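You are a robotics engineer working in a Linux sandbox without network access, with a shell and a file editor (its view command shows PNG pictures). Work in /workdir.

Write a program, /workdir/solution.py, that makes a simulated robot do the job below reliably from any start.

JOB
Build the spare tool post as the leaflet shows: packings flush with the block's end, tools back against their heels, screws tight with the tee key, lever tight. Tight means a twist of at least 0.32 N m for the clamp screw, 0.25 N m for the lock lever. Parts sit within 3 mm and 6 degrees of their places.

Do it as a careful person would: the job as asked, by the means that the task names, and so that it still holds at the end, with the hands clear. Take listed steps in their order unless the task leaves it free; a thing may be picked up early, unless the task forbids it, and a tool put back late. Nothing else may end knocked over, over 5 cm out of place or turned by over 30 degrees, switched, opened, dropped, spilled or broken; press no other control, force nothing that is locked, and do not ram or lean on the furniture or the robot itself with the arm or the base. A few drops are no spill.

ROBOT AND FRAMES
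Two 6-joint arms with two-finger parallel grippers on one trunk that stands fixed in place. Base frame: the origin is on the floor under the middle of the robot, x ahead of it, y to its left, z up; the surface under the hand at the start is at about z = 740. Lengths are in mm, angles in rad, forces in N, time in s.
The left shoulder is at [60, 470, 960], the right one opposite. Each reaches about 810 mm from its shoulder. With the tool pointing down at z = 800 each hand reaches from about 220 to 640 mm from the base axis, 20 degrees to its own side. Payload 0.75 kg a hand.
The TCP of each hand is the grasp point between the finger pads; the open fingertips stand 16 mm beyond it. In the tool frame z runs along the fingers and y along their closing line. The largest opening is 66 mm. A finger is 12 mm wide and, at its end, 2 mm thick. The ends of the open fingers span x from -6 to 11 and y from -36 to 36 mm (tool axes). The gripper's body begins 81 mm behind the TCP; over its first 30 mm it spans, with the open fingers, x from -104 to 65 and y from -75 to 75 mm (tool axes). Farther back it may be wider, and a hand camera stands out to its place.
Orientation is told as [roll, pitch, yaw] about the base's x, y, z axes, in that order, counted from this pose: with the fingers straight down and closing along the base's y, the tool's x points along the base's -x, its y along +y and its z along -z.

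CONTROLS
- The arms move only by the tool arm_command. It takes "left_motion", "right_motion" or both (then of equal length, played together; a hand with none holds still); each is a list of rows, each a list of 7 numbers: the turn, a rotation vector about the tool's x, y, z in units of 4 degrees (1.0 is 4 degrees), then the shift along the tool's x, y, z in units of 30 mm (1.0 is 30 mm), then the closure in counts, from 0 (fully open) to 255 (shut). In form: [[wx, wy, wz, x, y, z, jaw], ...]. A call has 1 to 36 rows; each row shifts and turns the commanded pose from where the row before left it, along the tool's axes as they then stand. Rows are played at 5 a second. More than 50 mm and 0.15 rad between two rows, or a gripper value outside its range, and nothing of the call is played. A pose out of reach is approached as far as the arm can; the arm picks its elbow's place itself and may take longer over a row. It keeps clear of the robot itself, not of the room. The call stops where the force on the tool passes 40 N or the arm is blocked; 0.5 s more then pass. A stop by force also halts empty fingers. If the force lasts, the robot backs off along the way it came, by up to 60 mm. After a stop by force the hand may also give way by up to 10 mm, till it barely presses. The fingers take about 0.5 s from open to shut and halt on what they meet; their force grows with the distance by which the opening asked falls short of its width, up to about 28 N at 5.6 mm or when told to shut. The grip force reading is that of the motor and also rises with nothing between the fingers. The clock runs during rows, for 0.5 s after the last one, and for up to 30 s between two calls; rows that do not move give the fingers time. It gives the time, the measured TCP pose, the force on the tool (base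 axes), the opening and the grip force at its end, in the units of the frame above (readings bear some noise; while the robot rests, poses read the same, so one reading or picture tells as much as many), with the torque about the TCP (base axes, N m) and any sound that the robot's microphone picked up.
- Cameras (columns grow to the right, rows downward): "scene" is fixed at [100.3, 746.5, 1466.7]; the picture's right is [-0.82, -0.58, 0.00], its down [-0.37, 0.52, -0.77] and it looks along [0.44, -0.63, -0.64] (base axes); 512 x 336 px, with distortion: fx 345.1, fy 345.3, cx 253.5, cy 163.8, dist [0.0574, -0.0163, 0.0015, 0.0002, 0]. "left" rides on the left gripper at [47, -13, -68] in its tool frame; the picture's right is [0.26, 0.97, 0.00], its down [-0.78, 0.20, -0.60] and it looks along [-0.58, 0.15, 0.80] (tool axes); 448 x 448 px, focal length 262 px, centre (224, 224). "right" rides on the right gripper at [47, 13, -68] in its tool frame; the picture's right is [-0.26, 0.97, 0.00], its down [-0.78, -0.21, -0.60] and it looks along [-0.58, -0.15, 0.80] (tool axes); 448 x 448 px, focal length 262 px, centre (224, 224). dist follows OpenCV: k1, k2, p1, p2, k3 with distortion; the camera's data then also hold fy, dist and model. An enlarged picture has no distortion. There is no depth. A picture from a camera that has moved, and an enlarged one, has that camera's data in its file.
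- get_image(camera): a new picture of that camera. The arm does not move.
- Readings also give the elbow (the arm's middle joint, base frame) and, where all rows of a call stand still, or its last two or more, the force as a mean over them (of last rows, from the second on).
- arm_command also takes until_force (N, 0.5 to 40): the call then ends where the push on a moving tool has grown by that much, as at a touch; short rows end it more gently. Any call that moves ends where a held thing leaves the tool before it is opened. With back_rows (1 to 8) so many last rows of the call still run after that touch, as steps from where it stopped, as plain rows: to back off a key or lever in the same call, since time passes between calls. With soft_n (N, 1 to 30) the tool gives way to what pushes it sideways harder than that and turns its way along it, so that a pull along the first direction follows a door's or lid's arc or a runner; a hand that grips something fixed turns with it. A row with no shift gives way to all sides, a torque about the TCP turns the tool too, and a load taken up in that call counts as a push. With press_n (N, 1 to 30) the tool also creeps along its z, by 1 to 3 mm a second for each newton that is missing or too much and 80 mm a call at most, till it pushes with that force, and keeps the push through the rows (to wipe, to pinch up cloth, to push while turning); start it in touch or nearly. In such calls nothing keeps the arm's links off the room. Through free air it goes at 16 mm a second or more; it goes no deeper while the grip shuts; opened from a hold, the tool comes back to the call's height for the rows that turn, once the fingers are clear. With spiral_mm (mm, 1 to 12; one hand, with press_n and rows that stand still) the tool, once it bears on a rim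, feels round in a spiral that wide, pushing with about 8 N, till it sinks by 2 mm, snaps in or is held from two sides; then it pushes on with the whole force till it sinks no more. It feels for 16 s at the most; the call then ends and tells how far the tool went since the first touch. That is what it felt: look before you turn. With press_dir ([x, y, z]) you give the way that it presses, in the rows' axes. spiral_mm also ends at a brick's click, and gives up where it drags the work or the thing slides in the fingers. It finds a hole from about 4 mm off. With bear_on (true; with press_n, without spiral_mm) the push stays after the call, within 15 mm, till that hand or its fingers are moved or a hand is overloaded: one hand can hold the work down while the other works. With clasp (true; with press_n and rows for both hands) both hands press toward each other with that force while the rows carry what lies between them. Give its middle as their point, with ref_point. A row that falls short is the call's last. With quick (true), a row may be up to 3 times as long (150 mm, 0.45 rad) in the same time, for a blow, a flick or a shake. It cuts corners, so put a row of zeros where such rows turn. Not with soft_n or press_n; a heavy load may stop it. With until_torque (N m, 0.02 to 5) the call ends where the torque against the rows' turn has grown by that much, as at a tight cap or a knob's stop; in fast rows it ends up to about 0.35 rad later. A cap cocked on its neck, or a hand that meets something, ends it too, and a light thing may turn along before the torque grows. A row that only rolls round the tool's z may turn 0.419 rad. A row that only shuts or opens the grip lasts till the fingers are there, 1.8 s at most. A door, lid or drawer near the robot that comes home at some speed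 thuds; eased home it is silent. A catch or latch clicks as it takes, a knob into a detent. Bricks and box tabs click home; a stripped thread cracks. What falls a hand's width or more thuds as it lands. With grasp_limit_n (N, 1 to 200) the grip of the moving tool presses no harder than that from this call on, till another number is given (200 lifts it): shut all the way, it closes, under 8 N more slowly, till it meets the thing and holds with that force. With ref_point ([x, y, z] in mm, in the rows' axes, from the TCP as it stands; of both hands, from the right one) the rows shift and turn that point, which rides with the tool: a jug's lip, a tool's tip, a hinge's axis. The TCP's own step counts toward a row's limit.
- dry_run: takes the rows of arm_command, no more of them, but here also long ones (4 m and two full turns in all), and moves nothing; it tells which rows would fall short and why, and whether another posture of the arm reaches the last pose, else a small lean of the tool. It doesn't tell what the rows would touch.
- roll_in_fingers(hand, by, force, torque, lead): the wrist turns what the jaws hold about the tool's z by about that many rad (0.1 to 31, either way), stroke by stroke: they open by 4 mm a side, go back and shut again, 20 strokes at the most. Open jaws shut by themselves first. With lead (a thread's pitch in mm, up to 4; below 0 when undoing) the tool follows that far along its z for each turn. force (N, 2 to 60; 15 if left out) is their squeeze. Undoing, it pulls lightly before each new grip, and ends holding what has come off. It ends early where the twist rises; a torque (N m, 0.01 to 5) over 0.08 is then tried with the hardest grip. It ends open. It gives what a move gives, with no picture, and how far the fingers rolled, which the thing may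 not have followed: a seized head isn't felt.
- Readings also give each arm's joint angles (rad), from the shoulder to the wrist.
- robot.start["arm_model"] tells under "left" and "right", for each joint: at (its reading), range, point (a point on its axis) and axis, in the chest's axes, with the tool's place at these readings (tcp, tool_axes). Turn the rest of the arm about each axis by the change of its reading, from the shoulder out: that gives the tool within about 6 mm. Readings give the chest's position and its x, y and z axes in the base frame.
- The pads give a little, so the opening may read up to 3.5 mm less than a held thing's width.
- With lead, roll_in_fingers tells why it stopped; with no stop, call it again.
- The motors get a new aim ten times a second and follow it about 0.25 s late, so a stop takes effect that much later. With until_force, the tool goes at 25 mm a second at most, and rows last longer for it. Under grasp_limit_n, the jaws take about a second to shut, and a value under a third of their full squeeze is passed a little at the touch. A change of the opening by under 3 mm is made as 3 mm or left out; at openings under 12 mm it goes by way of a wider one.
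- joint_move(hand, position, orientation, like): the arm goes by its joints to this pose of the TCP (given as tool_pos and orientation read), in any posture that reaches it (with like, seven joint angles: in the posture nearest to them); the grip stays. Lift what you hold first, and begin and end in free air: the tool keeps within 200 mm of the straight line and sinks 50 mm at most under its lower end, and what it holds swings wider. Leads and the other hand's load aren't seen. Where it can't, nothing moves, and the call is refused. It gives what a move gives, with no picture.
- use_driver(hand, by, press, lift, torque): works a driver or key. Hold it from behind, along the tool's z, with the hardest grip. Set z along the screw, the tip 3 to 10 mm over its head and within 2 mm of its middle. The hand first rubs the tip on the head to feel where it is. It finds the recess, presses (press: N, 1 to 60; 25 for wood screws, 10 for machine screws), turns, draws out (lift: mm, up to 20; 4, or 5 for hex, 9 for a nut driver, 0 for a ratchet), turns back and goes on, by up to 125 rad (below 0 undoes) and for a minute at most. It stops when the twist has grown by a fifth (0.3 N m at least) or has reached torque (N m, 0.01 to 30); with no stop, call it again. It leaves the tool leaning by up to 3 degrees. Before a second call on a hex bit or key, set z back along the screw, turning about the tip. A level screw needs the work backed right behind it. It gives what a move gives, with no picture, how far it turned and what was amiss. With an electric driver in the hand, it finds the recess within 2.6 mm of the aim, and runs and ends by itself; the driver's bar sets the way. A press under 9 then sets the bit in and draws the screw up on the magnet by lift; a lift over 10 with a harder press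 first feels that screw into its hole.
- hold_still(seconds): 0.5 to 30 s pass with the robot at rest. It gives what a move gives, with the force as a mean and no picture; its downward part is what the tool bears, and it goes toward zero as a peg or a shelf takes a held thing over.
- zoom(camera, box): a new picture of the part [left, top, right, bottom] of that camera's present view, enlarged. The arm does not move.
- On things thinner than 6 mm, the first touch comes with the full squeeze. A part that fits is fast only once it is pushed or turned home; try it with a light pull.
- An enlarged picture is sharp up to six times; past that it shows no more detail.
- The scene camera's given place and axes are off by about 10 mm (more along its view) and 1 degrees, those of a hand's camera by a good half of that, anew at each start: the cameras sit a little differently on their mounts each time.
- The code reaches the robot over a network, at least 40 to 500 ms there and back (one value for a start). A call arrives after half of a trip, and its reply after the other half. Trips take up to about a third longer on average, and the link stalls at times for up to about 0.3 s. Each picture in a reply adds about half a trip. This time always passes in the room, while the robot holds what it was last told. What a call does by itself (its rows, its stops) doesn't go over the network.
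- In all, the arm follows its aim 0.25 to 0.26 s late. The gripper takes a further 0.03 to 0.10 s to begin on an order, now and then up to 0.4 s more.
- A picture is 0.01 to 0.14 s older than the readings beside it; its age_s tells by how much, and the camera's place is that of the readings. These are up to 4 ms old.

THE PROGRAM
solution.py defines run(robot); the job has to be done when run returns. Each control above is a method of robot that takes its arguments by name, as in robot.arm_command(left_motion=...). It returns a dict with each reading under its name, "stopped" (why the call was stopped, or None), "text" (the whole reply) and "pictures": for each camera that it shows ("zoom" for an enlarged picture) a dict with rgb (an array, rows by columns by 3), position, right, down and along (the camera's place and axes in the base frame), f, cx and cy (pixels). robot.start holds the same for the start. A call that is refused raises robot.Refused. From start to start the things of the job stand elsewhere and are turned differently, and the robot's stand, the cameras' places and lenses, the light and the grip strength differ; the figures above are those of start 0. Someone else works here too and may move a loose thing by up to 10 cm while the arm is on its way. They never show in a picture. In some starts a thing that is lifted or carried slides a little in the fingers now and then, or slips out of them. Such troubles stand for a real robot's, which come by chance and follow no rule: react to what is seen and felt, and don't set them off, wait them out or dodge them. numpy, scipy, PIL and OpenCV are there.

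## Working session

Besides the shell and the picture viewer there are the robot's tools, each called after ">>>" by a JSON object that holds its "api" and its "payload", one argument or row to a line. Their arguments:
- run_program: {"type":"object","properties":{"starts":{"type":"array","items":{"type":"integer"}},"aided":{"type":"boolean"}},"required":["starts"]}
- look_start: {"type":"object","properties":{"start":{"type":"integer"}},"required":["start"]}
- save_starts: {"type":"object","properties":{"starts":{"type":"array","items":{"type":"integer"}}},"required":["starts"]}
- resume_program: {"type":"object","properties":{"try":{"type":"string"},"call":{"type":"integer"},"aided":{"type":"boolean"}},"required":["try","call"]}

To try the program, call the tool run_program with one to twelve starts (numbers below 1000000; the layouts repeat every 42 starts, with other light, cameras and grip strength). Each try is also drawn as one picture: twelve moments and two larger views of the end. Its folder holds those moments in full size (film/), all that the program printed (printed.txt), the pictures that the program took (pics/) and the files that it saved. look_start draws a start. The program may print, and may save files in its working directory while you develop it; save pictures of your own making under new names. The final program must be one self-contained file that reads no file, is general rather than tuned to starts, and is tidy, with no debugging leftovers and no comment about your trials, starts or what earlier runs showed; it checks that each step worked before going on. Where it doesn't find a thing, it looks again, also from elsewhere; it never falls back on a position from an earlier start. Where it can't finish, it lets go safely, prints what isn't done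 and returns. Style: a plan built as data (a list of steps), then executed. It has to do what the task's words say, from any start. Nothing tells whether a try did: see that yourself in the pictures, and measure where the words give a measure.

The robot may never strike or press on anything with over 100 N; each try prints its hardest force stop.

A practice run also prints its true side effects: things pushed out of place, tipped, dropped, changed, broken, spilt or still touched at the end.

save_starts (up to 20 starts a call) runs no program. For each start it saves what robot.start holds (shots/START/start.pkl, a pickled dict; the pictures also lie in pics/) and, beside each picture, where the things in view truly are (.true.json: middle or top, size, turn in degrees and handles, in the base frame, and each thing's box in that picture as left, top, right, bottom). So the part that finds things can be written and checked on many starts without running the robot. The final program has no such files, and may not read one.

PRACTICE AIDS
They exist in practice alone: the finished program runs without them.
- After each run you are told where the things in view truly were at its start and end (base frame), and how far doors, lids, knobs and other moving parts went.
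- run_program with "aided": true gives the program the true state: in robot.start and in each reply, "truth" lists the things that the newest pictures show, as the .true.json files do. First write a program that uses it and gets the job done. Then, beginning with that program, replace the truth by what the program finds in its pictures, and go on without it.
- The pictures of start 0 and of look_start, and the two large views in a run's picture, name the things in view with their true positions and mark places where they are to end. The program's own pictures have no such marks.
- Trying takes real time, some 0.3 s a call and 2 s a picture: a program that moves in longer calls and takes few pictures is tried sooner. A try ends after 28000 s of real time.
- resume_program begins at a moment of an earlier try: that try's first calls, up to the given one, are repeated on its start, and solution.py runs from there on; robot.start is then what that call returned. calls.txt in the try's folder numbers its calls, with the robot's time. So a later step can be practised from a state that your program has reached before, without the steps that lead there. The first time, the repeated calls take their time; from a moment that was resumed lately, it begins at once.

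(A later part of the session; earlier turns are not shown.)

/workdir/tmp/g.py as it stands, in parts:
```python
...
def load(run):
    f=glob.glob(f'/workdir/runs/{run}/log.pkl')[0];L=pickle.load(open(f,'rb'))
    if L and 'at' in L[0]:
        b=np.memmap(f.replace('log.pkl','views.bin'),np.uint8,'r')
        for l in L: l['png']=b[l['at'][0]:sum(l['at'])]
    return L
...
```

```bash
cd /workdir && grep -vE "^  File|^    |^Trace|look" runs/066_start66/log.txt | cut -c1-260 | tail -90
```

```text
   0     0s ##### calibrate the arms on the slide
  42    91s == kept 0
  42    91s ##### find the parts
  72   137s == kept 1
  76   170s   inspect lever True [627.7 -124.7 755.4 | -90.4 8.9 -28.8] (rot [-0.45  0.02 -0.67] mm [ 0.5  -0.07  0.2 ])
  84   195s   take lever right skew 0 moved (rot [-0.08 -0.27 -0.09] mm [ 0.8   0.2  -1.24]) opening 29.6 of 30.0 tilt 38 score 0.65
  91   216s   set_down [379.3 -419.2 755.1 | -90.0 9.0 -150.0]
  95   227s   inspect lever True [379.6 -421.4 752.7 | -90.0 8.6 -150.9] (rot [-0.2   0.33 -0.88] mm [ 0.25 -2.17 -2.39])
 102   244s   take lever right skew 0 moved (rot [ 0.5   0.46 -0.8 ] mm [0.81 0.51 1.17]) opening 29.6 of 30.0 tilt 39 score 0.60
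 106   254s   gauge [[('slide', np.float64(0.81), 248), ('lever', np.float64(0.54), 299), ('lever', np.float64(0.28), 249), ('lever', np.float64(0.55), 299), ('lever', np.float64(0.54), 299), ('lever', np.float64(0.32), 240), ('lever', np.float64(0.55), 299), 
 106   254s    over [ 6.27 -1.35 -1.15] [  2.22   0.62 -13.9 ]
 114   265s   gauge [[('slide', np.float64(0.77), 164), ('lever', np.float64(0.53), 295), ('lever', np.float64(0.53), 295), ('lever', np.float64(0.55), 298), ('lever', np.float64(0.53), 295), ('lever', np.float64(0.27), 243), ('lever', np.float64(0.31), 286), 
 114   265s    over [-0.05 -0.36 -0.62] [2.32 1.17 1.28]
 121   274s   gauge [[('slide', np.float64(0.76), 172), ('lever', np.float64(0.55), 295), ('lever', np.float64(0.55), 295), ('lever', np.float64(0.55), 295), ('lever', np.float64(0.53), 295), ('lever', np.float64(0.3), 242), ('lever', np.float64(0.33), 296), (
 121   274s    over [-0.21  0.83 -2.3 ] [ 0.61 -0.43 -0.45]
 133   293s   gauge [[('slide', np.float64(0.77), 111), ('lever', np.float64(0.53), 276), ('lever', np.float64(0.53), 276), ('lever', np.float64(0.53), 277), ('lever', np.float64(0.53), 274), ('lever', np.float64(0.33), 240), ('lever', np.float64(0.37), 280), 
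 133   293s    in (rot [-0.03  0.36  2.81] mm [-0.79  1.65 -2.47])
 137   297s   gauge [[('slide', np.float64(0.76), 160), ('lever', np.float64(0.56), 290), ('lever', np.float64(0.56), 289), ('lever', np.float64(0.56), 290), ('lever', np.float64(0.56), 289), ('lever', np.float64(0.31), 240), ('lever', np.float64(0.3), 281), (
 137   297s    over [-0.31 -0.26 -0.47] [ 0.27 -0.36 -0.56]
 146   311s   gauge [[('slide', np.float64(0.8), 107), ('lever', np.float64(0.52), 280), ('lever', np.float64(0.52), 280), ('lever', np.float64(0.52), 280), ('lever', np.float64(0.52), 281), ('lever', np.float64(0.28), 242), ('lever', np.float64(0.36), 278), (
 146   311s    in (rot [ 0.07 -0.16  0.2 ] mm [-1.45  0.81 -2.12])
 154   321s   gauge [[('slide', np.float64(0.75), 175), ('lever', np.float64(0.59), 291), ('lever', np.float64(0.59), 291), ('lever', np.float64(0.59), 291), ('lever', np.float64(0.59), 291), ('lever', np.float64(0.3), 242), ('lever', np.float64(0.33), 290), (
 154   321s    over [-0.56  0.49  0.56] [-1.2   0.85 -1.54]
 168   344s   gauge [[('slide', np.float64(0.77), 106), ('lever', np.float64(0.54), 275), ('lever', np.float64(0.54), 276), ('lever', np.float64(0.53), 276), ('lever', np.float64(0.53), 274), ('lever', np.float64(0.33), 240), ('lever', np.float64(0.3), 280), (
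 168   344s    in (rot [-0.13 -0.16  1.76] mm [-1.42  1.46 -2.45])
 174   351s   gauge [[('slide', np.float64(0.76), 169), ('lever', np.float64(0.59), 284), ('lever', np.float64(0.59), 284), ('lever', np.float64(0.58), 284), ('lever', np.float64(0.59), 284), ('lever', np.float64(0.33), 238), ('lever', np.float64(0.31), 287), 
 174   351s    over [-0.88 -0.39 -0.61] [-1.25  0.39 -1.57]
 188   373s   gauge [[('slide', np.float64(0.79), 104), ('lever', np.float64(0.53), 267), ('lever', np.float64(0.53), 267), ('lever', np.float64(0.53), 266), ('lever', np.float64(0.52), 266), ('lever', np.float64(0.3), 243), ('lever', np.float64(0.37), 277), (
 188   373s    in (rot [ 0.07 -0.09  1.15] mm [-1.47  1.9  -2.65])
 190   377s    TROUBLE Traceback (most recent call last):
<run_path>.Trouble: the lever does not go onto its thread

 203   407s   inspect lever True [331.4 -444.2 753.1 | -90.0 8.3 -62.8] (rot [-0.37 -0.38 -2.5 ] mm [-1.33 -3.05 -3.36])
 211   424s   take lever right skew 0 moved (rot [-0.39  0.34  0.6 ] mm [ 1.05 -0.16 -0.64]) opening 29.6 of 30.0 tilt 24 score 0.65
 215   434s   gauge [[('slide', np.float64(0.87), 132), ('lever', np.float64(0.54), 290), ('lever', np.float64(0.54), 290), ('lever', np.float64(0.54), 290), ('lever', np.float64(0.54), 289), ('lever', np.float64(0.28), 284), ('lever', np.float64(0.41), 285), 
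 215   434s    over [-0.3   1.94 -0.21] [ -2.07   1.93 -14.81]
 222   444s   gauge [[('slide', np.float64(0.86), 105), ('lever', np.float64(0.54), 291), ('lever', np.float64(0.54), 291), ('lever', np.float64(0.54), 291), ('lever', np.float64(0.55), 290), ('lever', np.float64(0.3), 234), ('lever', np.float64(0.39), 293), (
 222   444s    over [ 0.76 -1.76  0.74] [ 0.7   0.6  -0.06]
 231   458s   gauge [[('slide', np.float64(0.87), 97), ('lever', np.float64(0.47), 282), ('lever', np.float64(0.47), 282), ('lever', np.float64(0.47), 283), ('lever', np.float64(0.47), 283), ('lever', np.float64(0.32), 269), ('lever', np.float64(0.36), 278), (
 231   458s    in (rot [-0.34 -1.2   0.9 ] mm [ 0.01  0.3  -1.92])
 235   462s   gauge [[('slide', np.float64(0.86), 105), ('lever', np.float64(0.53), 289), ('lever', np.float64(0.53), 289), ('lever', np.float64(0.53), 289), ('lever', np.float64(0.53), 289), ('lever', np.float64(0.31), 268), ('lever', np.float64(0.38), 286), 
 235   462s    over [-0.15 -1.13  0.93] [-0.08  0.39 -0.96]
 248   482s   gauge [[('slide', np.float64(0.87), 91), ('lever', np.float64(0.47), 282), ('lever', np.float64(0.48), 282), ('lever', np.float64(0.47), 282), ('lever', np.float64(0.47), 283), ('lever', np.float64(0.31), 268), ('lever', np.float64(0.38), 280), (
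 248   482s    in (rot [ 0.26 -1.07  0.63] mm [ 0.25  0.49 -2.61])
 254   490s   gauge [[('slide', np.float64(0.87), 100), ('lever', np.float64(0.55), 291), ('lever', np.float64(0.55), 291), ('lever', np.float64(0.55), 291), ('lever', np.float64(0.55), 291), ('lever', np.float64(0.3), 269), ('lever', np.float64(0.37), 285), (
 254   490s    over [-0.19 -0.59  1.32] [ 0.11 -0.13 -1.97]
 266   508s   gauge [[('slide', np.float64(0.87), 92), ('lever', np.float64(0.48), 283), ('lever', np.float64(0.48), 283), ('lever', np.float64(0.48), 283), ('lever', np.float64(0.49), 283), ('lever', np.float64(0.32), 272), ('lever', np.float64(0.36), 277), (
 266   508s    in (rot [ 0.2  -1.25  0.64] mm [ 0.31  0.65 -1.98])
 274   519s   gauge [[('slide', np.float64(0.86), 99), ('lever', np.float64(0.5), 294), ('lever', np.float64(0.5), 294), ('lever', np.float64(0.51), 293), ('lever', np.float64(0.51), 294), ('lever', np.float64(0.31), 270), ('lever', np.float64(0.35), 287), ('l
 274   519s    over [-2.96 -0.66  1.83] [-0.78  0.22 -0.72]
 280   526s   gauge [[('slide', np.float64(0.87), 96), ('lever', np.float64(0.53), 292), ('lever', np.float64(0.52), 291), ('lever', np.float64(0.53), 292), ('lever', np.float64(0.51), 290), ('lever', np.float64(0.33), 247), ('lever', np.float64(0.37), 290), (
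 280   526s    over [-0.2  -0.58  0.86] [0.52 0.39 0.28]
 288   539s   gauge [[('slide', np.float64(0.88), 90), ('lever', np.float64(0.47), 284), ('lever', np.float64(0.48), 284), ('lever', np.float64(0.48), 285), ('lever', np.float64(0.48), 285), ('lever', np.float64(0.31), 273), ('lever', np.float64(0.36), 281), (
 288   539s    in (rot [ 0.47 -1.07  1.19] mm [ 0.13  0.44 -2.64])
 294   549s    TROUBLE Traceback (most recent call last):
<run_path>.Trouble: the lever does not go onto its thread

 296   553s    !! arm_command stopped in row 8 (right hand): the force on the tool passed its limit at 40 N (the readings are from after the stop); the commanded pose is now the measured one
 297   554s    TROUBLE Traceback (most recent call last):
<run_path>.Stop: the right arm was stopped: stopped in row 8 (right hand): the force on the tool passed its limit at 40 N (the readings are from after the stop); the commanded pose is now the measured one

 301   559s   gauge [[('slide', np.float64(0.61), 203), ('lever', np.float64(0.44), 369)], [('slide', np.float64(0.79), 110), ('lever', np.float64(0.44), 369)]]
 315   588s   take lever left skew 0 moved (rot [-0.01  0.22 -6.36] mm [ 2.61 -0.17 -2.42]) opening 29.6 of 30.0 tilt 64 score 0.44
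 317   595s    !! arm_command stopped in row 10 (left hand): the force on the tool passed its limit at 40 N (the readings are from after the stop); the commanded pose is now the measured one
 318   596s    TROUBLE Traceback (most recent call last):
<run_path>.Stop: the left arm was stopped: stopped in row 10 (left hand): the force on the tool passed its limit at 40 N (the readings are from after the stop); the commanded pose is now the measured one

 327   618s Traceback (most recent call last):
KeyError: ('lever', 0)

 327   618s real 626 cpu 61
```

```bash
cd /workdir && cat > tmp/lv.py <<'E'
import pickle,sys,numpy as np
np.set_printoptions(precision=1,suppress=True,linewidth=200)
for run in sys.argv[1:]:
    V=pickle.load(open(f'runs/{run}/log.pkl','rb'));M=pickle.load(open(f'runs/{run}/moves.pkl','rb'))
    print(run)
    for v in V:
        if v['tag']=='gauge' and v['side']=='right':
            t=[t for t in v['truth'] or [] if 'lever' in t['name']]
            f=[f for f in v['fits'] if f[0]=='lever']
            m=[m for m in M if m['call']<v['call']]
            b=max(f,key=lambda f:f[2]) if f else None
            W=[m for m in m if m['side']=='right'][-1]['W']
            print(v['call'],[(x['centre'],x['yaw'],x['tilt']) for x in t], b and (b[1][:3,3],round(b[2],2)),'W',W[3:],v['opening'])
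E
python tmp/lv.py 066_start66 066_start68 066_start29 066_start63 | cut -c1-200; grep -n "lever" src/3_parts.py | cut -c1-250
```

```text
066_start66
106 [([535.0, 77.0, 927.0], -97.0, 7)] (array([509.1,  80.7, 907.2]), np.float64(0.55)) W [-5.  -5.4 -4.4] 29.6
114 [([535.0, 74.0, 912.0], -99.0, 1)] (array([509. ,  80.3, 892. ]), np.float64(0.55)) W [ 1.8  2.  -3.2] 29.6
121 [([536.0, 75.0, 915.0], -100.0, 1)] (array([510.6,  81.7, 893.7]), np.float64(0.55)) W [ 3.8  2.  -2.2] 29.6
133 [([537.0, 76.0, 908.0], -99.0, 0)] (array([510.3,  83. , 887.8]), np.float64(0.53)) W [-4.1 -7.3  3.4] 29.6
137 [([537.0, 74.0, 914.0], -102.0, 0)] (array([511. ,  81.7, 893.8]), np.float64(0.56)) W [ 4.4  6.1 -4.4] 29.6
146 [([536.0, 74.0, 908.0], -102.0, 0)] (array([509.8,  82.1, 888.2]), np.float64(0.52)) W [-5.8 -3.3 -0.5] 29.6
154 [([538.0, 72.0, 916.0], -103.0, 1)] (array([512.4,  80.5, 894.8]), np.float64(0.59)) W [ 3.1  1.7 -2.9] 29.6
168 [([536.0, 75.0, 908.0], -100.0, 0)] (array([509.9,  82.7, 887.8]), np.float64(0.54)) W [-0.7 -0.4 -1.8] 29.6
174 [([538.0, 73.0, 915.0], -101.0, 1)] (array([512.5,  80.9, 894.8]), np.float64(0.59)) W [ 3.5  2.2 -3.3] 29.2
188 [([536.0, 75.0, 908.0], -101.0, 0)] (array([509.8,  83.2, 887.6]), np.float64(0.53)) W [-3.8 -4.1 -0.1] 29.2
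215 [([537.0, 82.0, 929.0], -80.0, 1)] (array([513.3,  79.3, 908.1]), np.float64(0.54)) W [-5.1 -4.2 -2.4] 29.6
222 [([536.0, 84.0, 914.0], -80.0, 2)] (array([510.6,  81. , 893.3]), np.float64(0.55)) W [-7.4 -5.5 -2.9] 29.6
231 [([536.0, 85.0, 908.0], -79.0, 1)] (array([511.2,  81.6, 888.3]), np.float64(0.47)) W [-1.9 -1.4 -1.7] 29.6
235 [([536.0, 83.0, 914.0], -80.0, 1)] (array([511.3,  80.8, 894.2]), np.float64(0.53)) W [ 1.5  1.3 -3.5] 29.6
248 [([536.0, 85.0, 908.0], -80.0, 0)] (array([511.5,  81.7, 887.6]), np.float64(0.48)) W [-7.1 -7.3 -1.3] 29.6
254 [([536.0, 84.0, 916.0], -81.0, 0)] (array([511.1,  81.4, 895.2]), np.float64(0.55)) W [ 0.   1.3 -2.8] 29.6
266 [([536.0, 85.0, 908.0], -80.0, 0)] (array([511.6,  82.2, 888.3]), np.float64(0.49)) W [ 3.9  3.6 -1.8] 29.6
274 [([537.0, 82.0, 915.0], -82.0, 3)] (array([512.,  81., 894.]), np.float64(0.51)) W [ 8.2  7.3 -4. ] 29.6
280 [([536.0, 84.0, 914.0], -80.0, 0)] (array([510.7,  80.9, 893. ]), np.float64(0.53)) W [ 7.5  5.6 -3.1] 29.6
288 [([536.0, 85.0, 908.0], -79.0, 0)] (array([511.3,  81.7, 887.6]), np.float64(0.48)) W [-12.7 -12.2  -1.3] 29.6
301 [([537.0, 80.0, 908.0], -90.0, 0)] (array([511.2,  81.3, 888.1]), np.float64(0.44)) W [-3.6 -3.7 -2.1] 65.6
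066_start68
94 [([436.0, 84.0, 927.0], -70.0, 1)] (array([414.7,  76.6, 906.5]), np.float64(0.53)) W [ 0.8  0.2 -2.8] 29.2
99 [([436.0, 88.0, 914.0], -70.0, 2)] (array([415.3,  78.1, 892.8]), np.float64(0.53)) W [ 0.8  2.4 -3.7] 29.2
107 [([435.0, 89.0, 908.0], -70.0, 0)] (array([412.2,  80. , 887.4]), np.float64(0.53)) W [-2.2 -2.7 -2.2] 29.4
112 [([437.0, 88.0, 916.0], -70.0, 1)] (array([415.2,  79.3, 894.3]), np.float64(0.53)) W [ 1.7  2.2 -2.3] 29.4
126 [([435.0, 90.0, 908.0], -69.0, 0)] (array([412.7,  80.7, 887.5]), np.float64(0.5)) W [ 0.2 -2.  -0.3] 29.4
130 [([437.0, 89.0, 916.0], -70.0, 1)] (array([416.2,  79.8, 895. ]), np.float64(0.5)) W [ 3.9  4.2 -1.8] 29.5
137 [([435.0, 89.0, 908.0], -70.0, 1)] (array([412.5,  80.9, 887.5]), np.float64(0.52)) W [-6.8 -5.9 -0.9] 29.4
141 [([436.0, 89.0, 916.0], -69.0, 1)] (array([415.4,  79.6, 894.4]), np.float64(0.51)) W [-2.3 -1.2 -3.5] 29.4
147 [([435.0, 89.0, 908.0], -71.0, 0)] (array([412.6,  79.9, 887.4]), np.float64(0.49)) W [-3.6 -3.7 -0.2] 29.4
152 [([436.0, 89.0, 916.0], -70.0, 0)] (array([415.1,  79.7, 894.7]), np.float64(0.54)) W [-3.  -3.1 -2.6] 29.4
159 [([435.0, 89.0, 908.0], -70.0, 0)] (array([412.3,  80.2, 887.3]), np.float64(0.49)) W [-1.7 -1.9 -0.9] 29.4
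165 [([436.0, 73.0, 908.0], -105.0, 0)] (array([413.9,  80.1, 885.8]), np.float64(0.61)) W [-1.  -1.6 -2.3] 40.5
173 [([432.0, 65.0, 906.0], -124.0, 0)] (array([414.2,  79.8, 883.9]), np.float64(0.64)) W [0.5 6.  2.4] 66.0
066_start29
89 [([535.0, 75.0, 932.0], -100.0, 1)] (array([502.7,  81.8, 909.4]), np.float64(0.61)) W [-6.  -5.  -3.5] 29.1
99 [([536.0, 76.0, 908.0], -100.0, 0)] (array([503.5,  82. , 885.2]), np.float64(0.6)) W [ 7.5  6.9 -0.4] 29.1
104 [([532.0, 66.0, 908.0], -123.0, 0)] (array([503.2,  81.9, 885.7]), np.float64(0.6)) W [ 0.2 -0.2 -1.1] 40.0
113 [([529.0, 61.0, 906.0], -136.0, 0)] (array([503.,  83., 885.]), np.float64(0.61)) W [ 1.6 -0.2 -1.3] 66.0
066_start63
91 [([486.0, 29.0, 931.0], -90.0, 1)] (array([457.8,  31.8, 909.4]), np.float64(0.56)) W [-0.4  0.  -3. ] 29.1
102 [([487.0, 30.0, 908.0], -90.0, 0)] (array([457.7,  32.8, 886.6]), np.float64(0.57)) W [-1.9 -2.3 -2.2] 29.1
108 [([482.0, 15.0, 908.0], -123.0, 0)] (array([457.5,  32.8, 886.8]), np.float64(0.62)) W [ 1.1  2.6 -2.3] 40.3
117 [([478.0, 10.0, 906.0], -137.0, 0)] (array([457.4,  33.6, 884.1]), np.float64(0.58)) W [ 0.  -0.5 -1.4] 66.0
39:def lever_shape():
69:    'lever': lever_shape(),
96:    'lever': [[ry(9 * DEG) @ rx(QUARTER)], [ry(9 * DEG) @ rx(-QUARTER)], [UPRIGHT], [ry(-11 * DEG) @ rx(np.pi)]],
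104:ONLY_AFTER_A_FALL = {'block': (1, 2, 3), 'tool': (1,), 'lever': (3,), 'packing': (6, 7)}
106:WEIGHTS = {'block': 5.7, 'lever': 1.7, 'ring': 1.2, 'tool': 1.0}
```

```bash
cd /workdir && awk '/##### run the lever down/{f=1} f' runs/065_start29/log.txt | grep -vE "^  File|^    |^Trace|look|      crank|      pull" | cut -c1-230 | head -50; for s in 20 21 22 23 24 25 28; do echo == $s; awk '/##### run the lever down/{f=1} f' runs/065_start$s/log.txt | grep -E " in \(|started| over " | cut -c1-150; done
```

```text
1440  3206s ##### run the lever down
1444  3215s   inspect lever True [665.0 -178.7 754.8 | -90.7 8.5 90.0] (rot [ 0.47 -0.68  0.52] mm [0.81 0.62 0.12])
1453  3238s   take lever right skew 0 moved (rot [ 0.39 -0.59  0.75] mm [ 2.21  0.19 -0.09]) opening 29.1 of 30.0 tilt 40 score 0.61
1459  3254s   gauge [[('slide', np.float64(0.82), 78), ('lever', np.float64(0.57), 303), ('lever', np.float64(0.57), 304), ('lever', np.float64(0.56), 303), ('lever', np.float64(0.47), 310), ('lever', np.float64(0.57), 305), ('lev
1459  3254s    over [ 0.78 -0.6   0.48] [  1.89   1.88 -13.28]
1465  3262s   gauge [[('slide', np.float64(0.88), 61), ('lever', np.float64(0.59), 305), ('lever', np.float64(0.59), 305), ('lever', np.float64(0.59), 306), ('lever', np.float64(0.59), 307), ('lever', np.float64(0.59), 306), ('lev
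1465  3262s    over [0.5  0.19 0.13] [-0.1   0.02 -0.84]
1471  3270s   gauge [[('slide', np.float64(0.88), 56), ('lever', np.float64(0.58), 308), ('lever', np.float64(0.58), 308), ('lever', np.float64(0.58), 308), ('lever', np.float64(0.58), 308), ('lever', np.float64(0.58), 308), ('lev
1471  3270s    in (rot [-0.27  0.73 -0.5 ] mm [ 0.34  0.95 -1.65])
1475  3274s   gauge [[('slide', np.float64(0.88), 62), ('lever', np.float64(0.57), 309), ('lever', np.float64(0.57), 309), ('lever', np.float64(0.57), 309), ('lever', np.float64(0.57), 309), ('lever', np.float64(0.56), 309), ('lev
1475  3274s    over [ 0.19  0.22 -0.31] [-0.32  0.13 -2.96]
1483  3286s   gauge [[('slide', np.float64(0.9), 54), ('lever', np.float64(0.56), 312), ('lever', np.float64(0.56), 311), ('lever', np.float64(0.57), 312), ('lever', np.float64(0.56), 311), ('lever', np.float64(0.56), 311), ('leve
1483  3286s    in (rot [-0.35  0.3   0.67] mm [ 0.46 -0.55 -2.91])
1485  3291s    SOUND ['heard: thud']
1488  3294s    TROUBLE Traceback (most recent call last):
<run_path>.Missing: the lever is not seen in its place

1505  3334s    TROUBLE Traceback (most recent call last):
<run_path>.Missing: the lever is not on the post

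1564  3462s   inspect lever True [684.9 168.6 755.9 | 90.4 10.5 90.6] (rot [-1.48  0.21 -5.4 ] mm [-1.93  4.84  0.58])
1576  3490s   inspect lever True [684.4 168.8 756.6 | 90.6 10.9 90.8] (rot [-0.41  0.19  0.15] mm [-0.55  0.29  0.75])
1585  3515s   take lever left skew 0 moved (rot [ 0.53 -1.42 -0.37] mm [ 2.04 -0.29 -0.12]) opening 29.1 of 30.0 tilt 55 score 0.66
1593  3534s   set_down [382.4 578.5 755.1 | 90.0 9.0 0.0]
1597  3543s   inspect lever True [381.5 578.2 754.6 | 90.2 8.4 0.2] (rot [ 0.16 -0.59  0.13] mm [-0.87 -0.27 -0.46])
1607  3568s   take lever left skew 0 moved (rot [-0.07 -0.34 -0.23] mm [ 0.23 -0.28 -2.05]) opening 29.4 of 30.0 tilt 24 score 0.67
1611  3580s   gauge [[('slide', np.float64(0.68), 17), ('lever', np.float64(0.56), 279), ('lever', np.float64(0.55), 279), ('lever', np.float64(0.55), 278), ('lever', np.float64(0.55), 279), ('lever', np.float64(0.26), 231), ('lev
1611  3580s    over [ 0.3  -3.81  0.35] [  1.83  -1.89 -15.12]
1616  3586s   gauge [[('slide', np.float64(0.61), 17), ('lever', np.float64(0.55), 281), ('lever', np.float64(0.55), 281), ('lever', np.float64(0.55), 281), ('lever', np.float64(0.55), 281), ('lever', np.float64(0.31), 219), ('lev
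1616  3586s    over [-0.5   0.47  0.86] [ 0.69 -0.82 -0.57]
1622  3594s   gauge [[('slide', 0.0, 0), ('lever', np.float64(0.53), 314), ('lever', np.float64(0.53), 314), ('lever', np.float64(0.53), 314), ('lever', np.float64(0.53), 315), ('lever', np.float64(0.42), 235), ('lever', np.float6
1622  3594s    in (rot [ 0.25  0.37 -0.03] mm [-0.54 -0.16 -3.58])
1628  3604s   gauge [[('slide', 0.0, 0), ('lever', np.float64(0.63), 312)], [('slide', np.float64(0.8), 33), ('lever', np.float64(0.63), 312)]]
1628  3604s    started (rot [ -0.59   0.11 -23.49] mm [ 0.42 -0.28 -4.  ]) None
1675  3708s   gauge [[('slide', np.float64(0.77), 182), ('lever', np.float64(0.5), 250), ('lever', np.float64(0.5), 250), ('lever', np.float64(0.46), 249), ('lever', np.float64(0.43), 253), ('lever', np.float64(0.45), 251), ('leve
1675  3708s    cranked [-0.3 -0.1 83.3 | 0.4 0.5 55.6] None
1675  3708s == kept 28
1675  3708s ##### tighten the lever
1678  3712s   gauge [[('slide', np.float64(0.79), 213), ('lever', np.float64(0.62), 256), ('lever', np.float64(0.62), 256), ('lever', np.float64(0.48), 255), ('lever', np.float64(0.43), 253), ('lever', np.float64(0.43), 256), ('le
1694  3746s   gauge [[('slide', np.float64(0.88), 55), ('lever', np.float64(0.54), 310), ('lever', np.float64(0.54), 312), ('lever', np.float64(0.41), 309)], [('slide', np.float64(0.81), 43), ('lever', np.float64(0.54), 310), ('le
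1694  3746s    pulled [0.2 0.2 83.2 | 0.8 0.3 40.2] None
1694  3746s == kept 29
1694  3746s ##### take the hands away
1696  3756s == kept 30
1696  3756s real 4576 cpu 240
== 20
1675  4089s    over [ 1.17  1.23 -0.03] [  1.55   1.02 -19.65]
1689  4113s    in (rot [0.71 1.38 0.58] mm [-0.63  0.15 -3.6 ])
1695  4125s    started (rot [  1.02  -0.02 -36.57] mm [-0.17 -0.1  -4.42]) None
== 21
1214  2958s    over [-0.65 -0.9   0.08] [  1.27   0.9  -15.65]
1220  2967s    in (rot [0.49 0.68 0.02] mm [-0.64 -0.37 -4.27])
1225  2976s    started (rot [ -0.5    0.41 -26.52] mm [-0.7  -0.06 -3.22]) None
== 22
1346  2947s    over [0.48 0.   1.35] [  0.92   2.95 -15.36]
1354  2958s    over [ 1.27  0.31 -0.25] [-0.28  1.13 -0.05]
1360  2966s    in (rot [-0.81 -0.59 -0.03] mm [-0.35  0.03 -3.59])
1366  2978s    started (rot [ -0.07   0.46 -33.05] mm [-0.56 -0.29 -4.97]) None
== 23
1178  2991s    over [-0.54 -0.31 -0.24] [ -1.28   1.56 -15.93]
1186  3005s    in (rot [-0.79  0.18 -0.01] mm [ 0.04 -0.95 -4.4 ])
1191  3014s    started (rot [ -0.78   1.24 -24.8 ] mm [-0.34 -0.4  -6.2 ]) None
== 24
1735  3860s    over [-0.48 -0.16  0.52] [  1.91  -1.72 -16.41]
1738  3863s    over [ 0.52  0.44 -1.39] [-1.54  0.19 -0.28]
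1747  3877s    in (rot [ 0.13 -0.52 -2.41] mm [-0.64  0.15 -4.01])
1753  3889s    started (rot [ -0.01  -0.02 -50.15] mm [-0.37  0.14 -3.94]) None
== 25
1296  2903s    over [ 1.51 -0.91  0.41] [ -0.48  -2.47 -11.06]
1300  2908s    over [-0.03 -0.31  0.19] [-1.18  1.17  0.77]
1310  2922s    in (rot [0.37 1.57 0.17] mm [-0.52  0.75 -5.39])
1316  2932s    started (rot [ -0.05   0.91 -26.07] mm [-0.78  0.96 -3.56]) None
== 28
1186  2654s    over [-0.13  0.22  0.01] [  1.38   1.73 -15.1 ]
1192  2662s    in (rot [-1.45 -0.7   0.02] mm [-0.43 -0.46 -4.6 ])
1197  2669s    started (rot [ -0.96  -0.9  -22.88] mm [-0.45 -0.15 -3.89]) None
```

```bash
cd /workdir && sed -n 30,75p src/3_parts.py; cat tmp/mv.py; cat tmp/s.py
```

```text
        s.rim(hole, 4.7)
    return s


def with_nose(s):
    s.prism([(35.4, 6), (48.8, 6), (45.8, 1.4), (35.4, -2.8)], 9.4, 12)
    return s.prism([(35.4, 6), (48, 6), (45, 1.2), (35.4, -5.6)], 1.9, 9.4)


def lever_shape():
    s = Shape().rod((0, 0, 0), (0, 0, 27.6), 15).rim((0, 0, 18.2), 15).rim((0, 0, 0), 6.5)
    s.hull(np.concatenate([15 * circle(16) + 27.6 * Z, 10.5 * circle(16) + 30.9 * Z])).rim(30.9 * Z, 10.5)
    return s.rod(*apply(HANDLE, [0 * X, 62 * X]), 4.4, rims=[])


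def key_shape():
    s, hexagon = Shape().rounded_box((-36, -7, 89.5), (36, 7, 106), 3.2, 'red'), 3.46 * circle(6)
    for corner in hexagon:
        s.line(corner, corner + 89.5 * Z)
    return s.line(*hexagon, hexagon[0]).hull(np.concatenate([hexagon, hexagon + 89.5 * Z]))


def screw_block_shape():
    s = Shape().box((-85, -22, 0), (85, 22, 22), 'wood')
    for x in (-66, -22, 22, 66):
        s.rim((x, 0, 22), 4.5)
    return s


SHAPES = {
    'slide': slide_shape(),
    'sleeve': Shape().rod((0, 0, 0), (0, 0, 48), 9, 'bronze').rim(48 * Z, 6.24),
    'ring': Shape().rod((0, 0, 0), (0, 0, 8), 27).rim(8 * Z, 10.3).rim(PIN + 8 * Z, 4.9),
    'block': block_shape(),
    'packing': Shape().box((-39, -6, 0), (39, 6, 5), 'brass').box((-39, -6, 5), (-32, 6, 17), 'brass'),
    'tool': with_nose(Shape().box((-48, -6, 0), (-17.5, 6, 12), 'green').box((-17.5, -6, 0), (35.4, 6, 12))),
    'screw': Shape().rod(22 * Z, 30 * Z, 6.5, 'dark').rod((0, 0, 0), 22 * Z, 3.7, 'dark', [0]).rim(30 * Z, 3.5),
    'collar': Shape().rod((0, 0, 0), (0, 0, 28), 12).rim(28 * Z, 6.4),
    'washer': Shape().rod((0, 0, 0), (0, 0, 5), 14, 'brass').rim(5 * Z, 6.4),
    'lever': lever_shape(),
    'key': key_shape(),
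    'key block': Shape().box((-32, -32, 0), (32, 32, 34), 'wood').rim(34 * Z, 4.5),
    'peg': Shape().box((-22, -22, 0), (22, 22, 11.7), 'wood').rod(11.7 * Z, 20 * Z, 8, 'wood', rims=[]),
    'screw block': screw_block_shape(),
    'rest': (Shape().box((-42, -22, 0), (42, -12.4, 14)).box((-42, 12.4, 0), (42, 22, 14))
             .box((-42, -12.4, 0), (42, 12.4, 5.4))),
exec(open('/workdir/tmp/g.py').read())
M=pickle.load(open(glob.glob(f'/workdir/runs/{sys.argv[1]}/moves.pkl' if 'start' in sys.argv[1] else f'/workdir/runs/{sys.argv[1]}*/moves.pkl')[0],'rb'))
a,b=map(int,sys.argv[2:4]);I=lambda v:' '.join(f'{x*1000:.0f}' for x in v);F=lambda v,n=1:' '.join(f'{x:.{n}f}' for x in v)
for m in M:
    if a<=m['call']<=b:
        s=m['side'];g=gap(forward(s,m['path'][-1]),forward(s,m['q']))
        print(m['call'],s[0],m['tag'],len(m['path']),'q',F(m['q'],2),'| short',I(m['path'][-1]-m['q']),'| mm',F(g[3:]),'| lead',I(m['lead']),'| F',F(m['W'][3:],0),'T',F(m['W'][:3]))
# usage: s.py run tag|calls... : montage of views with their last fits per kind
exec(open('/workdir/tmp/g.py').read())
import os
run=sys.argv[1];L=load(run if 'start' in run else run+'*');sel=[]
for a in sys.argv[2:]:
    if a.isdigit(): sel+=[l for l in L if l['call']==int(a)]
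    elif '-' in a and a[0].isdigit(): x,y=map(int,a.split('-'));sel+=[l for l in L if x<=l['call']<=y]
    else: sel+=[l for l in L if l['tag']==a]
ims=[];sc=float(os.environ.get('S',1))
for l in sel:
    last={}
    for f in l['fits']: last[f[0]]=f
    v=mk(l);items=[(SHAPES[k],v.camera@inv(f[5])@f[1]) for k,f in last.items() if k]
    ims.append(draw(v,[] if os.environ.get('N') else items,sc,float(os.environ.get('GM',.7))))
mont(ims,min(len(ims),int(os.environ.get('C',3))),'tmp/m.png',[f"{l['call']} {l['side']} {l['tag']}" for l in sel])
```

```bash
cd /workdir && python tmp/mv.py 065_start29 1460 1490 | cut -c1-200; echo; python tmp/mv.py 066_start66 122 137 | cut -c1-200;  echo; python tmp/mv.py 066_start66 280 298 | cut -c1-200; S=0.9 C=4 python tmp/s.py 065_start29 1463-1488
```

```text
1460 r  2 q 0.74 0.93 0.88 0.87 0.69 1.99 | short -1 -6 4 10 -3 -11 | mm 0.5 -0.0 3.7 | lead 2 6 -7 -6 2 5 | F -1 -1 -3 T 0.0 -0.1 -0.1
1461 r  1 q 0.73 0.92 0.88 0.87 0.68 1.97 | short 0 -1 1 -6 3 11 | mm -0.5 -0.4 -0.3 | lead 1 5 -6 -3 1 2 | F 10 8 -2 T -0.1 0.1 0.2
1462 r  1 q 0.73 0.92 0.88 0.86 0.69 1.99 | short -0 1 0 12 -6 -8 | mm 0.5 0.9 0.9 | lead 1 5 -6 -5 2 5 | F -1 -1 -3 T -0.1 -0.0 0.1
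1463 r  1 q 0.74 0.92 0.88 0.86 0.69 1.99 | short -0 0 3 6 -3 -4 | mm -0.0 -0.0 -0.8 | lead 1 5 -6 -2 0 3 | F -9 -8 -3 T 0.1 -0.1 -0.2
1466 r  3 q 0.73 0.93 0.89 0.89 0.68 1.96 | short -1 1 -3 5 5 -5 | mm -0.2 0.2 0.9 | lead 1 5 -6 -0 -0 2 | F 1 2 -1 T -0.1 0.1 0.1
1467 r  2 q 0.73 0.93 0.89 0.90 0.68 1.94 | short -1 4 0 -6 1 7 | mm 0.1 -0.9 -3.3 | lead 1 5 -6 -0 -0 2 | F -4 -2 -2 T 0.1 -0.0 -0.1
1468 r  1 q 0.73 0.93 0.89 0.90 0.67 1.95 | short -0 3 2 -6 3 5 | mm -0.5 -1.0 -3.7 | lead 1 5 -6 -0 -0 2 | F 9 8 -1 T -0.1 0.2 0.2
1469 r  1 q 0.73 0.93 0.90 0.91 0.67 1.95 | short -1 3 -0 -9 6 3 | mm -0.6 -1.0 -2.9 | lead 1 5 -6 -0 -0 2 | F 4 2 -1 T 0.0 0.1 -0.0
1472 r  1 q 0.73 0.91 0.91 0.92 0.67 1.91 | short 0 -1 2 -12 2 13 | mm -0.3 -1.1 -1.4 | lead 1 5 -6 -0 -0 2 | F 9 8 -1 T -0.2 0.1 0.2
1473 r  1 q 0.73 0.91 0.90 0.90 0.67 1.94 | short 0 1 4 10 -5 -9 | mm -0.2 0.3 -1.2 | lead 1 4 -5 -3 0 5 | F -8 -8 -3 T 0.1 -0.1 -0.2
1476 r  1 q 0.73 0.92 0.90 0.91 0.67 1.94 | short -0 -6 3 -4 1 1 | mm -0.0 -0.6 2.6 | lead 1 4 -5 -1 -1 3 | F -1 1 -4 T 0.1 -0.1 -0.2
1477 r  1 q 0.73 0.92 0.90 0.90 0.68 1.94 | short -0 -2 3 -1 -1 6 | mm -0.1 -0.4 -0.0 | lead 1 3 -5 -2 -1 3 | F 8 8 -2 T -0.1 0.1 0.2
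1478 r  3 q 0.73 0.92 0.92 0.92 0.66 1.93 | short 0 1 -0 7 -2 -9 | mm -0.0 0.7 0.1 | lead 1 2 -5 -2 -1 4 | F -4 -3 -3 T 0.0 -0.1 -0.1
1479 r  2 q 0.73 0.92 0.92 0.92 0.65 1.92 | short 0 3 2 7 -1 -7 | mm -0.5 0.3 -2.1 | lead 1 2 -5 -2 -1 4 | F -2 -2 -2 T -0.1 0.1 0.1
1480 r  1 q 0.73 0.92 0.92 0.94 0.65 1.90 | short 0 3 0 -8 3 9 | mm -0.7 -0.5 -3.0 | lead 1 2 -5 -2 -1 4 | F -2 -3 -3 T -0.0 -0.1 -0.2
1481 r  1 q 0.73 0.92 0.92 0.93 0.66 1.91 | short 1 3 1 3 -4 -4 | mm -0.2 0.4 -2.0 | lead 1 2 -5 -2 -1 4 | F -5 -6 -2 T -0.0 0.1 0.0
1484 r  7 q 0.85 0.81 1.14 0.35 0.22 2.73 | short 1 3 2 -11 7 12 | mm -1.3 -0.7 -4.2 | lead 1 2 -5 -2 -1 4 | F 2 2 -3 T 0.1 -0.2 0.0
1486 r  3 q 0.85 0.73 1.24 0.44 0.19 2.64 | short 2 -1 1 -36 1 39 | mm -0.4 -0.5 -0.5 | lead 1 2 -5 -2 -1 4 | F 3 3 -1 T -0.1 0.1 0.1

122 r  1 q 0.82 0.83 1.12 0.97 0.31 -1.13 | short -0 0 -2 -13 -1 16 | mm 0.6 -0.3 -0.2 | lead 0 9 -6 -8 3 13 | F 6 6 -3 T -0.1 0.1 0.2
123 r  1 q 0.83 0.83 1.12 0.96 0.30 -1.11 | short -3 0 -1 -9 3 11 | mm 1.5 -1.4 -0.2 | lead 0 9 -6 -11 3 16 | F 6 5 -3 T -0.1 0.1 0.2
124 r  1 q 0.83 0.83 1.12 0.92 0.30 -1.06 | short 0 0 -0 19 -5 -22 | mm 0.4 0.8 1.3 | lead -0 9 -6 -14 4 19 | F 3 0 -3 T -0.0 0.2 0.2
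125 r  1 q 0.83 0.83 1.12 0.91 0.29 -1.05 | short -1 1 -2 19 4 -23 | mm -0.4 0.8 0.8 | lead -0 9 -6 -11 3 16 | F 2 3 -5 T 0.1 -0.1 -0.2
126 r  1 q 0.83 0.83 1.12 0.92 0.29 -1.06 | short -0 0 -2 8 1 -13 | mm 0.2 0.6 1.2 | lead -0 9 -6 -8 4 13 | F 2 3 -4 T 0.0 -0.0 -0.1
127 r  2 q 0.83 0.84 1.12 0.89 0.28 -1.03 | short -1 3 0 13 -3 -13 | mm 0.6 -0.1 -1.1 | lead -0 9 -6 -6 4 10 | F -1 -0 -2 T 0.1 0.0 -0.1
128 r  3 q 0.83 0.84 1.12 0.90 0.28 -1.05 | short -2 5 -0 17 -3 -15 | mm 1.2 -0.5 -2.3 | lead -0 9 -6 -6 4 10 | F 1 1 -6 T 0.0 -0.1 -0.2
129 r  1 q 0.83 0.84 1.12 0.90 0.27 -1.04 | short -2 5 -1 7 -1 -4 | mm 1.0 -0.7 -2.7 | lead -0 9 -6 -6 4 10 | F 5 4 -4 T -0.1 0.1 0.1
130 r  1 q 0.84 0.84 1.12 0.88 0.26 -1.02 | short -2 4 -0 15 1 -17 | mm 0.7 -0.6 -2.4 | lead -0 9 -6 -6 4 10 | F -4 -3 -2 T 0.0 -0.1 -0.1
131 r  9 q 0.83 0.84 1.12 0.90 0.27 -1.05 | short -3 7 6 39 -4 -38 | mm 0.6 -1.4 -5.8 | lead -0 9 -6 -6 4 10 | F -4 -7 3 T -0.1 0.1 0.2
134 r  1 q 0.85 0.83 1.13 0.75 0.23 -0.87 | short -3 -6 6 11 3 -14 | mm 0.5 -1.9 1.3 | lead -0 9 -6 -6 4 10 | F 4 2 -3 T 0.0 -0.2 -0.1
135 r  1 q 0.85 0.82 1.13 0.75 0.24 -0.87 | short -0 -2 1 -6 -1 2 | mm 0.2 -0.4 0.7 | lead -1 7 -4 -3 5 7 | F 4 6 -4 T 0.1 -0.2 -0.1

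281 r  1 q 0.70 0.99 0.87 1.26 0.79 -1.62 | short -0 1 -4 -7 2 9 | mm 0.1 -0.1 -0.2 | lead -0 7 -5 -1 1 5 | F 10 7 -3 T -0.1 0.1 0.2
282 r  1 q 0.70 0.99 0.87 1.26 0.79 -1.62 | short -0 0 -2 1 0 0 | mm 0.3 0.2 0.8 | lead -0 7 -5 -3 1 7 | F 10 8 -4 T 0.0 0.0 -0.0
283 r  3 q 0.70 1.01 0.85 1.24 0.80 -1.61 | short -0 7 -3 6 0 -4 | mm 0.0 0.3 -3.0 | lead -0 7 -5 -3 1 7 | F -10 -8 -2 T 0.0 0.0 -0.3
284 r  1 q 0.70 1.01 0.85 1.24 0.80 -1.60 | short -0 3 -1 7 0 -14 | mm -0.0 0.3 -1.0 | lead -0 7 -5 -3 1 7 | F -0 0 -3 T 0.0 -0.0 -0.1
285 r  3 q 0.70 1.01 0.86 1.26 0.80 -1.62 | short 1 4 -7 -10 1 5 | mm 0.0 0.4 -1.4 | lead -0 7 -5 -3 1 7 | F 8 8 -1 T 0.0 0.1 0.1
286 r  9 q 0.70 1.02 0.85 1.25 0.81 -1.61 | short 1 6 4 8 -7 -18 | mm -0.2 0.2 -4.8 | lead -0 7 -5 -3 1 7 | F -13 -12 -1 T 0.1 0.1 -0.1
289 r  1 q 0.70 1.01 0.85 1.22 0.79 -1.58 | short -1 -12 2 1 3 18 | mm 0.2 -0.2 7.6 | lead -0 7 -5 -3 1 7 | F 15 12 -5 T -0.1 -0.2 0.2
290 r  1 q 0.70 1.01 0.86 1.21 0.79 -1.57 | short -1 -10 -2 -0 7 14 | mm 0.0 -0.0 7.5 | lead -1 4 -4 -3 2 10 | F 14 13 -5 T -0.1 -0.1 0.3
291 r  1 q 0.70 1.00 0.86 1.21 0.78 -1.56 | short -1 -9 -3 -1 6 13 | mm 0.2 0.2 7.4 | lead -1 1 -4 -3 4 13 | F 3 5 -9 T 0.1 -0.2 -0.2
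292 r  1 q 0.70 1.00 0.86 1.21 0.78 -1.56 | short -2 -8 -3 7 8 6 | mm 0.4 -0.1 7.4 | lead -1 -1 -4 -3 5 16 | F 6 10 -10 T 0.1 -0.3 -0.1
293 r  1 q 0.70 1.00 0.86 1.21 0.79 -1.55 | short -0 -10 1 4 0 1 | mm 0.3 0.5 7.1 | lead -1 -3 -4 -1 8 18 | F 14 16 -10 T -0.1 -0.2 -0.1
294 r  1 q 0.70 1.00 0.86 1.21 0.79 -1.54 | short -0 -10 0 1 1 -3 | mm 0.3 0.4 6.9 | lead -1 -6 -4 -0 8 18 | F 11 14 -12 T 0.1 -0.1 0.1
297 r  4 q 0.70 0.99 0.90 1.26 0.76 -1.60 | short -4 -29 8 14 4 -12 | mm 1.8 -1.0 18.8 | lead -1 4 -4 -3 2 10 | F -4 -1 -4 T 0.1 -0.0 0.1
298 l  5 q 0.69 0.34 1.34 -0.01 0.94 -0.03 | short 2 -5 10 3 -3 0 | mm -2.3 -0.0 -0.7 | lead -2 3 1 1 -2 -1 | F 6 -5 3 T 0.1 0.2 -0.0
```

View /workdir/tmp/m.png

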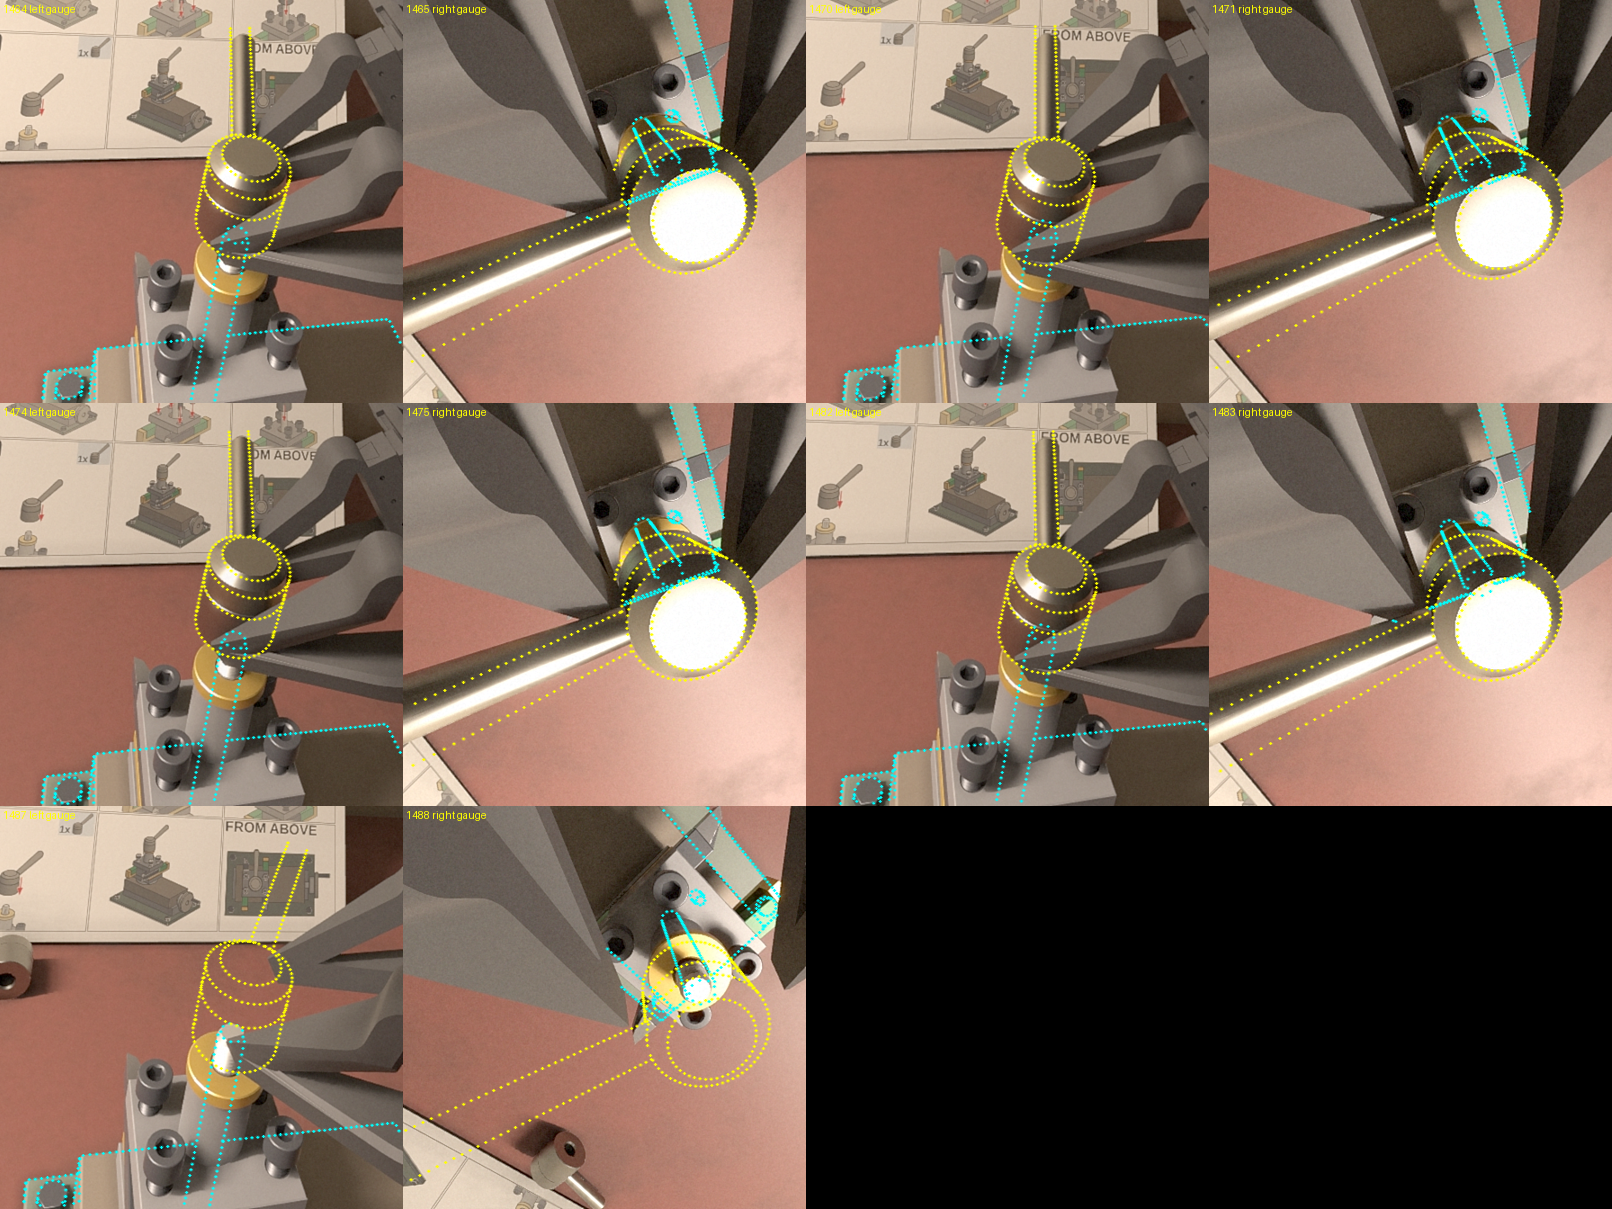

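```bash
cd /workdir && grep -n "LEAD_IN *=\|LEAD_IN," src/*.py | head -3; ls runs/065_start29 | head -20; for s in 20 21 22 23 24 25 26 28 29; do awk '/##### run the lever down/{exit} {print}' runs/065_start$s/log.txt | grep -E " in \(" | sed 's/.*mm \[//; s/\])//' | awk '{printf "%s ", $NF}'; echo; done
```

```text
src/3_parts.py:11:PITCH, LEAD_IN, SCREW_TRAVEL = 1.25, 6.6, 14.5
src/9_turn.py:336:LEVER_PITCH, LEVER_LEAD_IN, LEVER_SEAT = 1.5, 4.0, 83.6
src/9_zplan.py:52:        depths = np.linspace(LEAD_IN, SCREW_TRAVEL, 5)
calls.txt
film
film.png
log.pkl
log.txt
moves.pkl
pics
printed.txt
solution.py
state_0.pkl
state_1.pkl
state_10.pkl
state_11.pkl
state_12.pkl
state_13.pkl
state_14.pkl
state_15.pkl
state_16.pkl
state_17.pkl
state_18.pkl
*hovers)]) -6.69 -7.02 -6.37 -6.97 
-7.08 -6.98 -7.08 -7.59 
-0.27 -7.16 -7.28 -5.17 0.03 -7.18 
-7.02 -7.13 -6.75 -6.54 
-7.06 -5.2 -8.03 -6.12 
-7.29 -7.16 -7.73 -6.93 
*hovers)]) *hovers)]) -7.25 -6.95 -7.28 -1.91 -6.96 
-7.23 -6.96 -6.24 -6.35 
*hovers)]) -7.47 -7.28 -7.5 -7.67 *hovers)]) 
```

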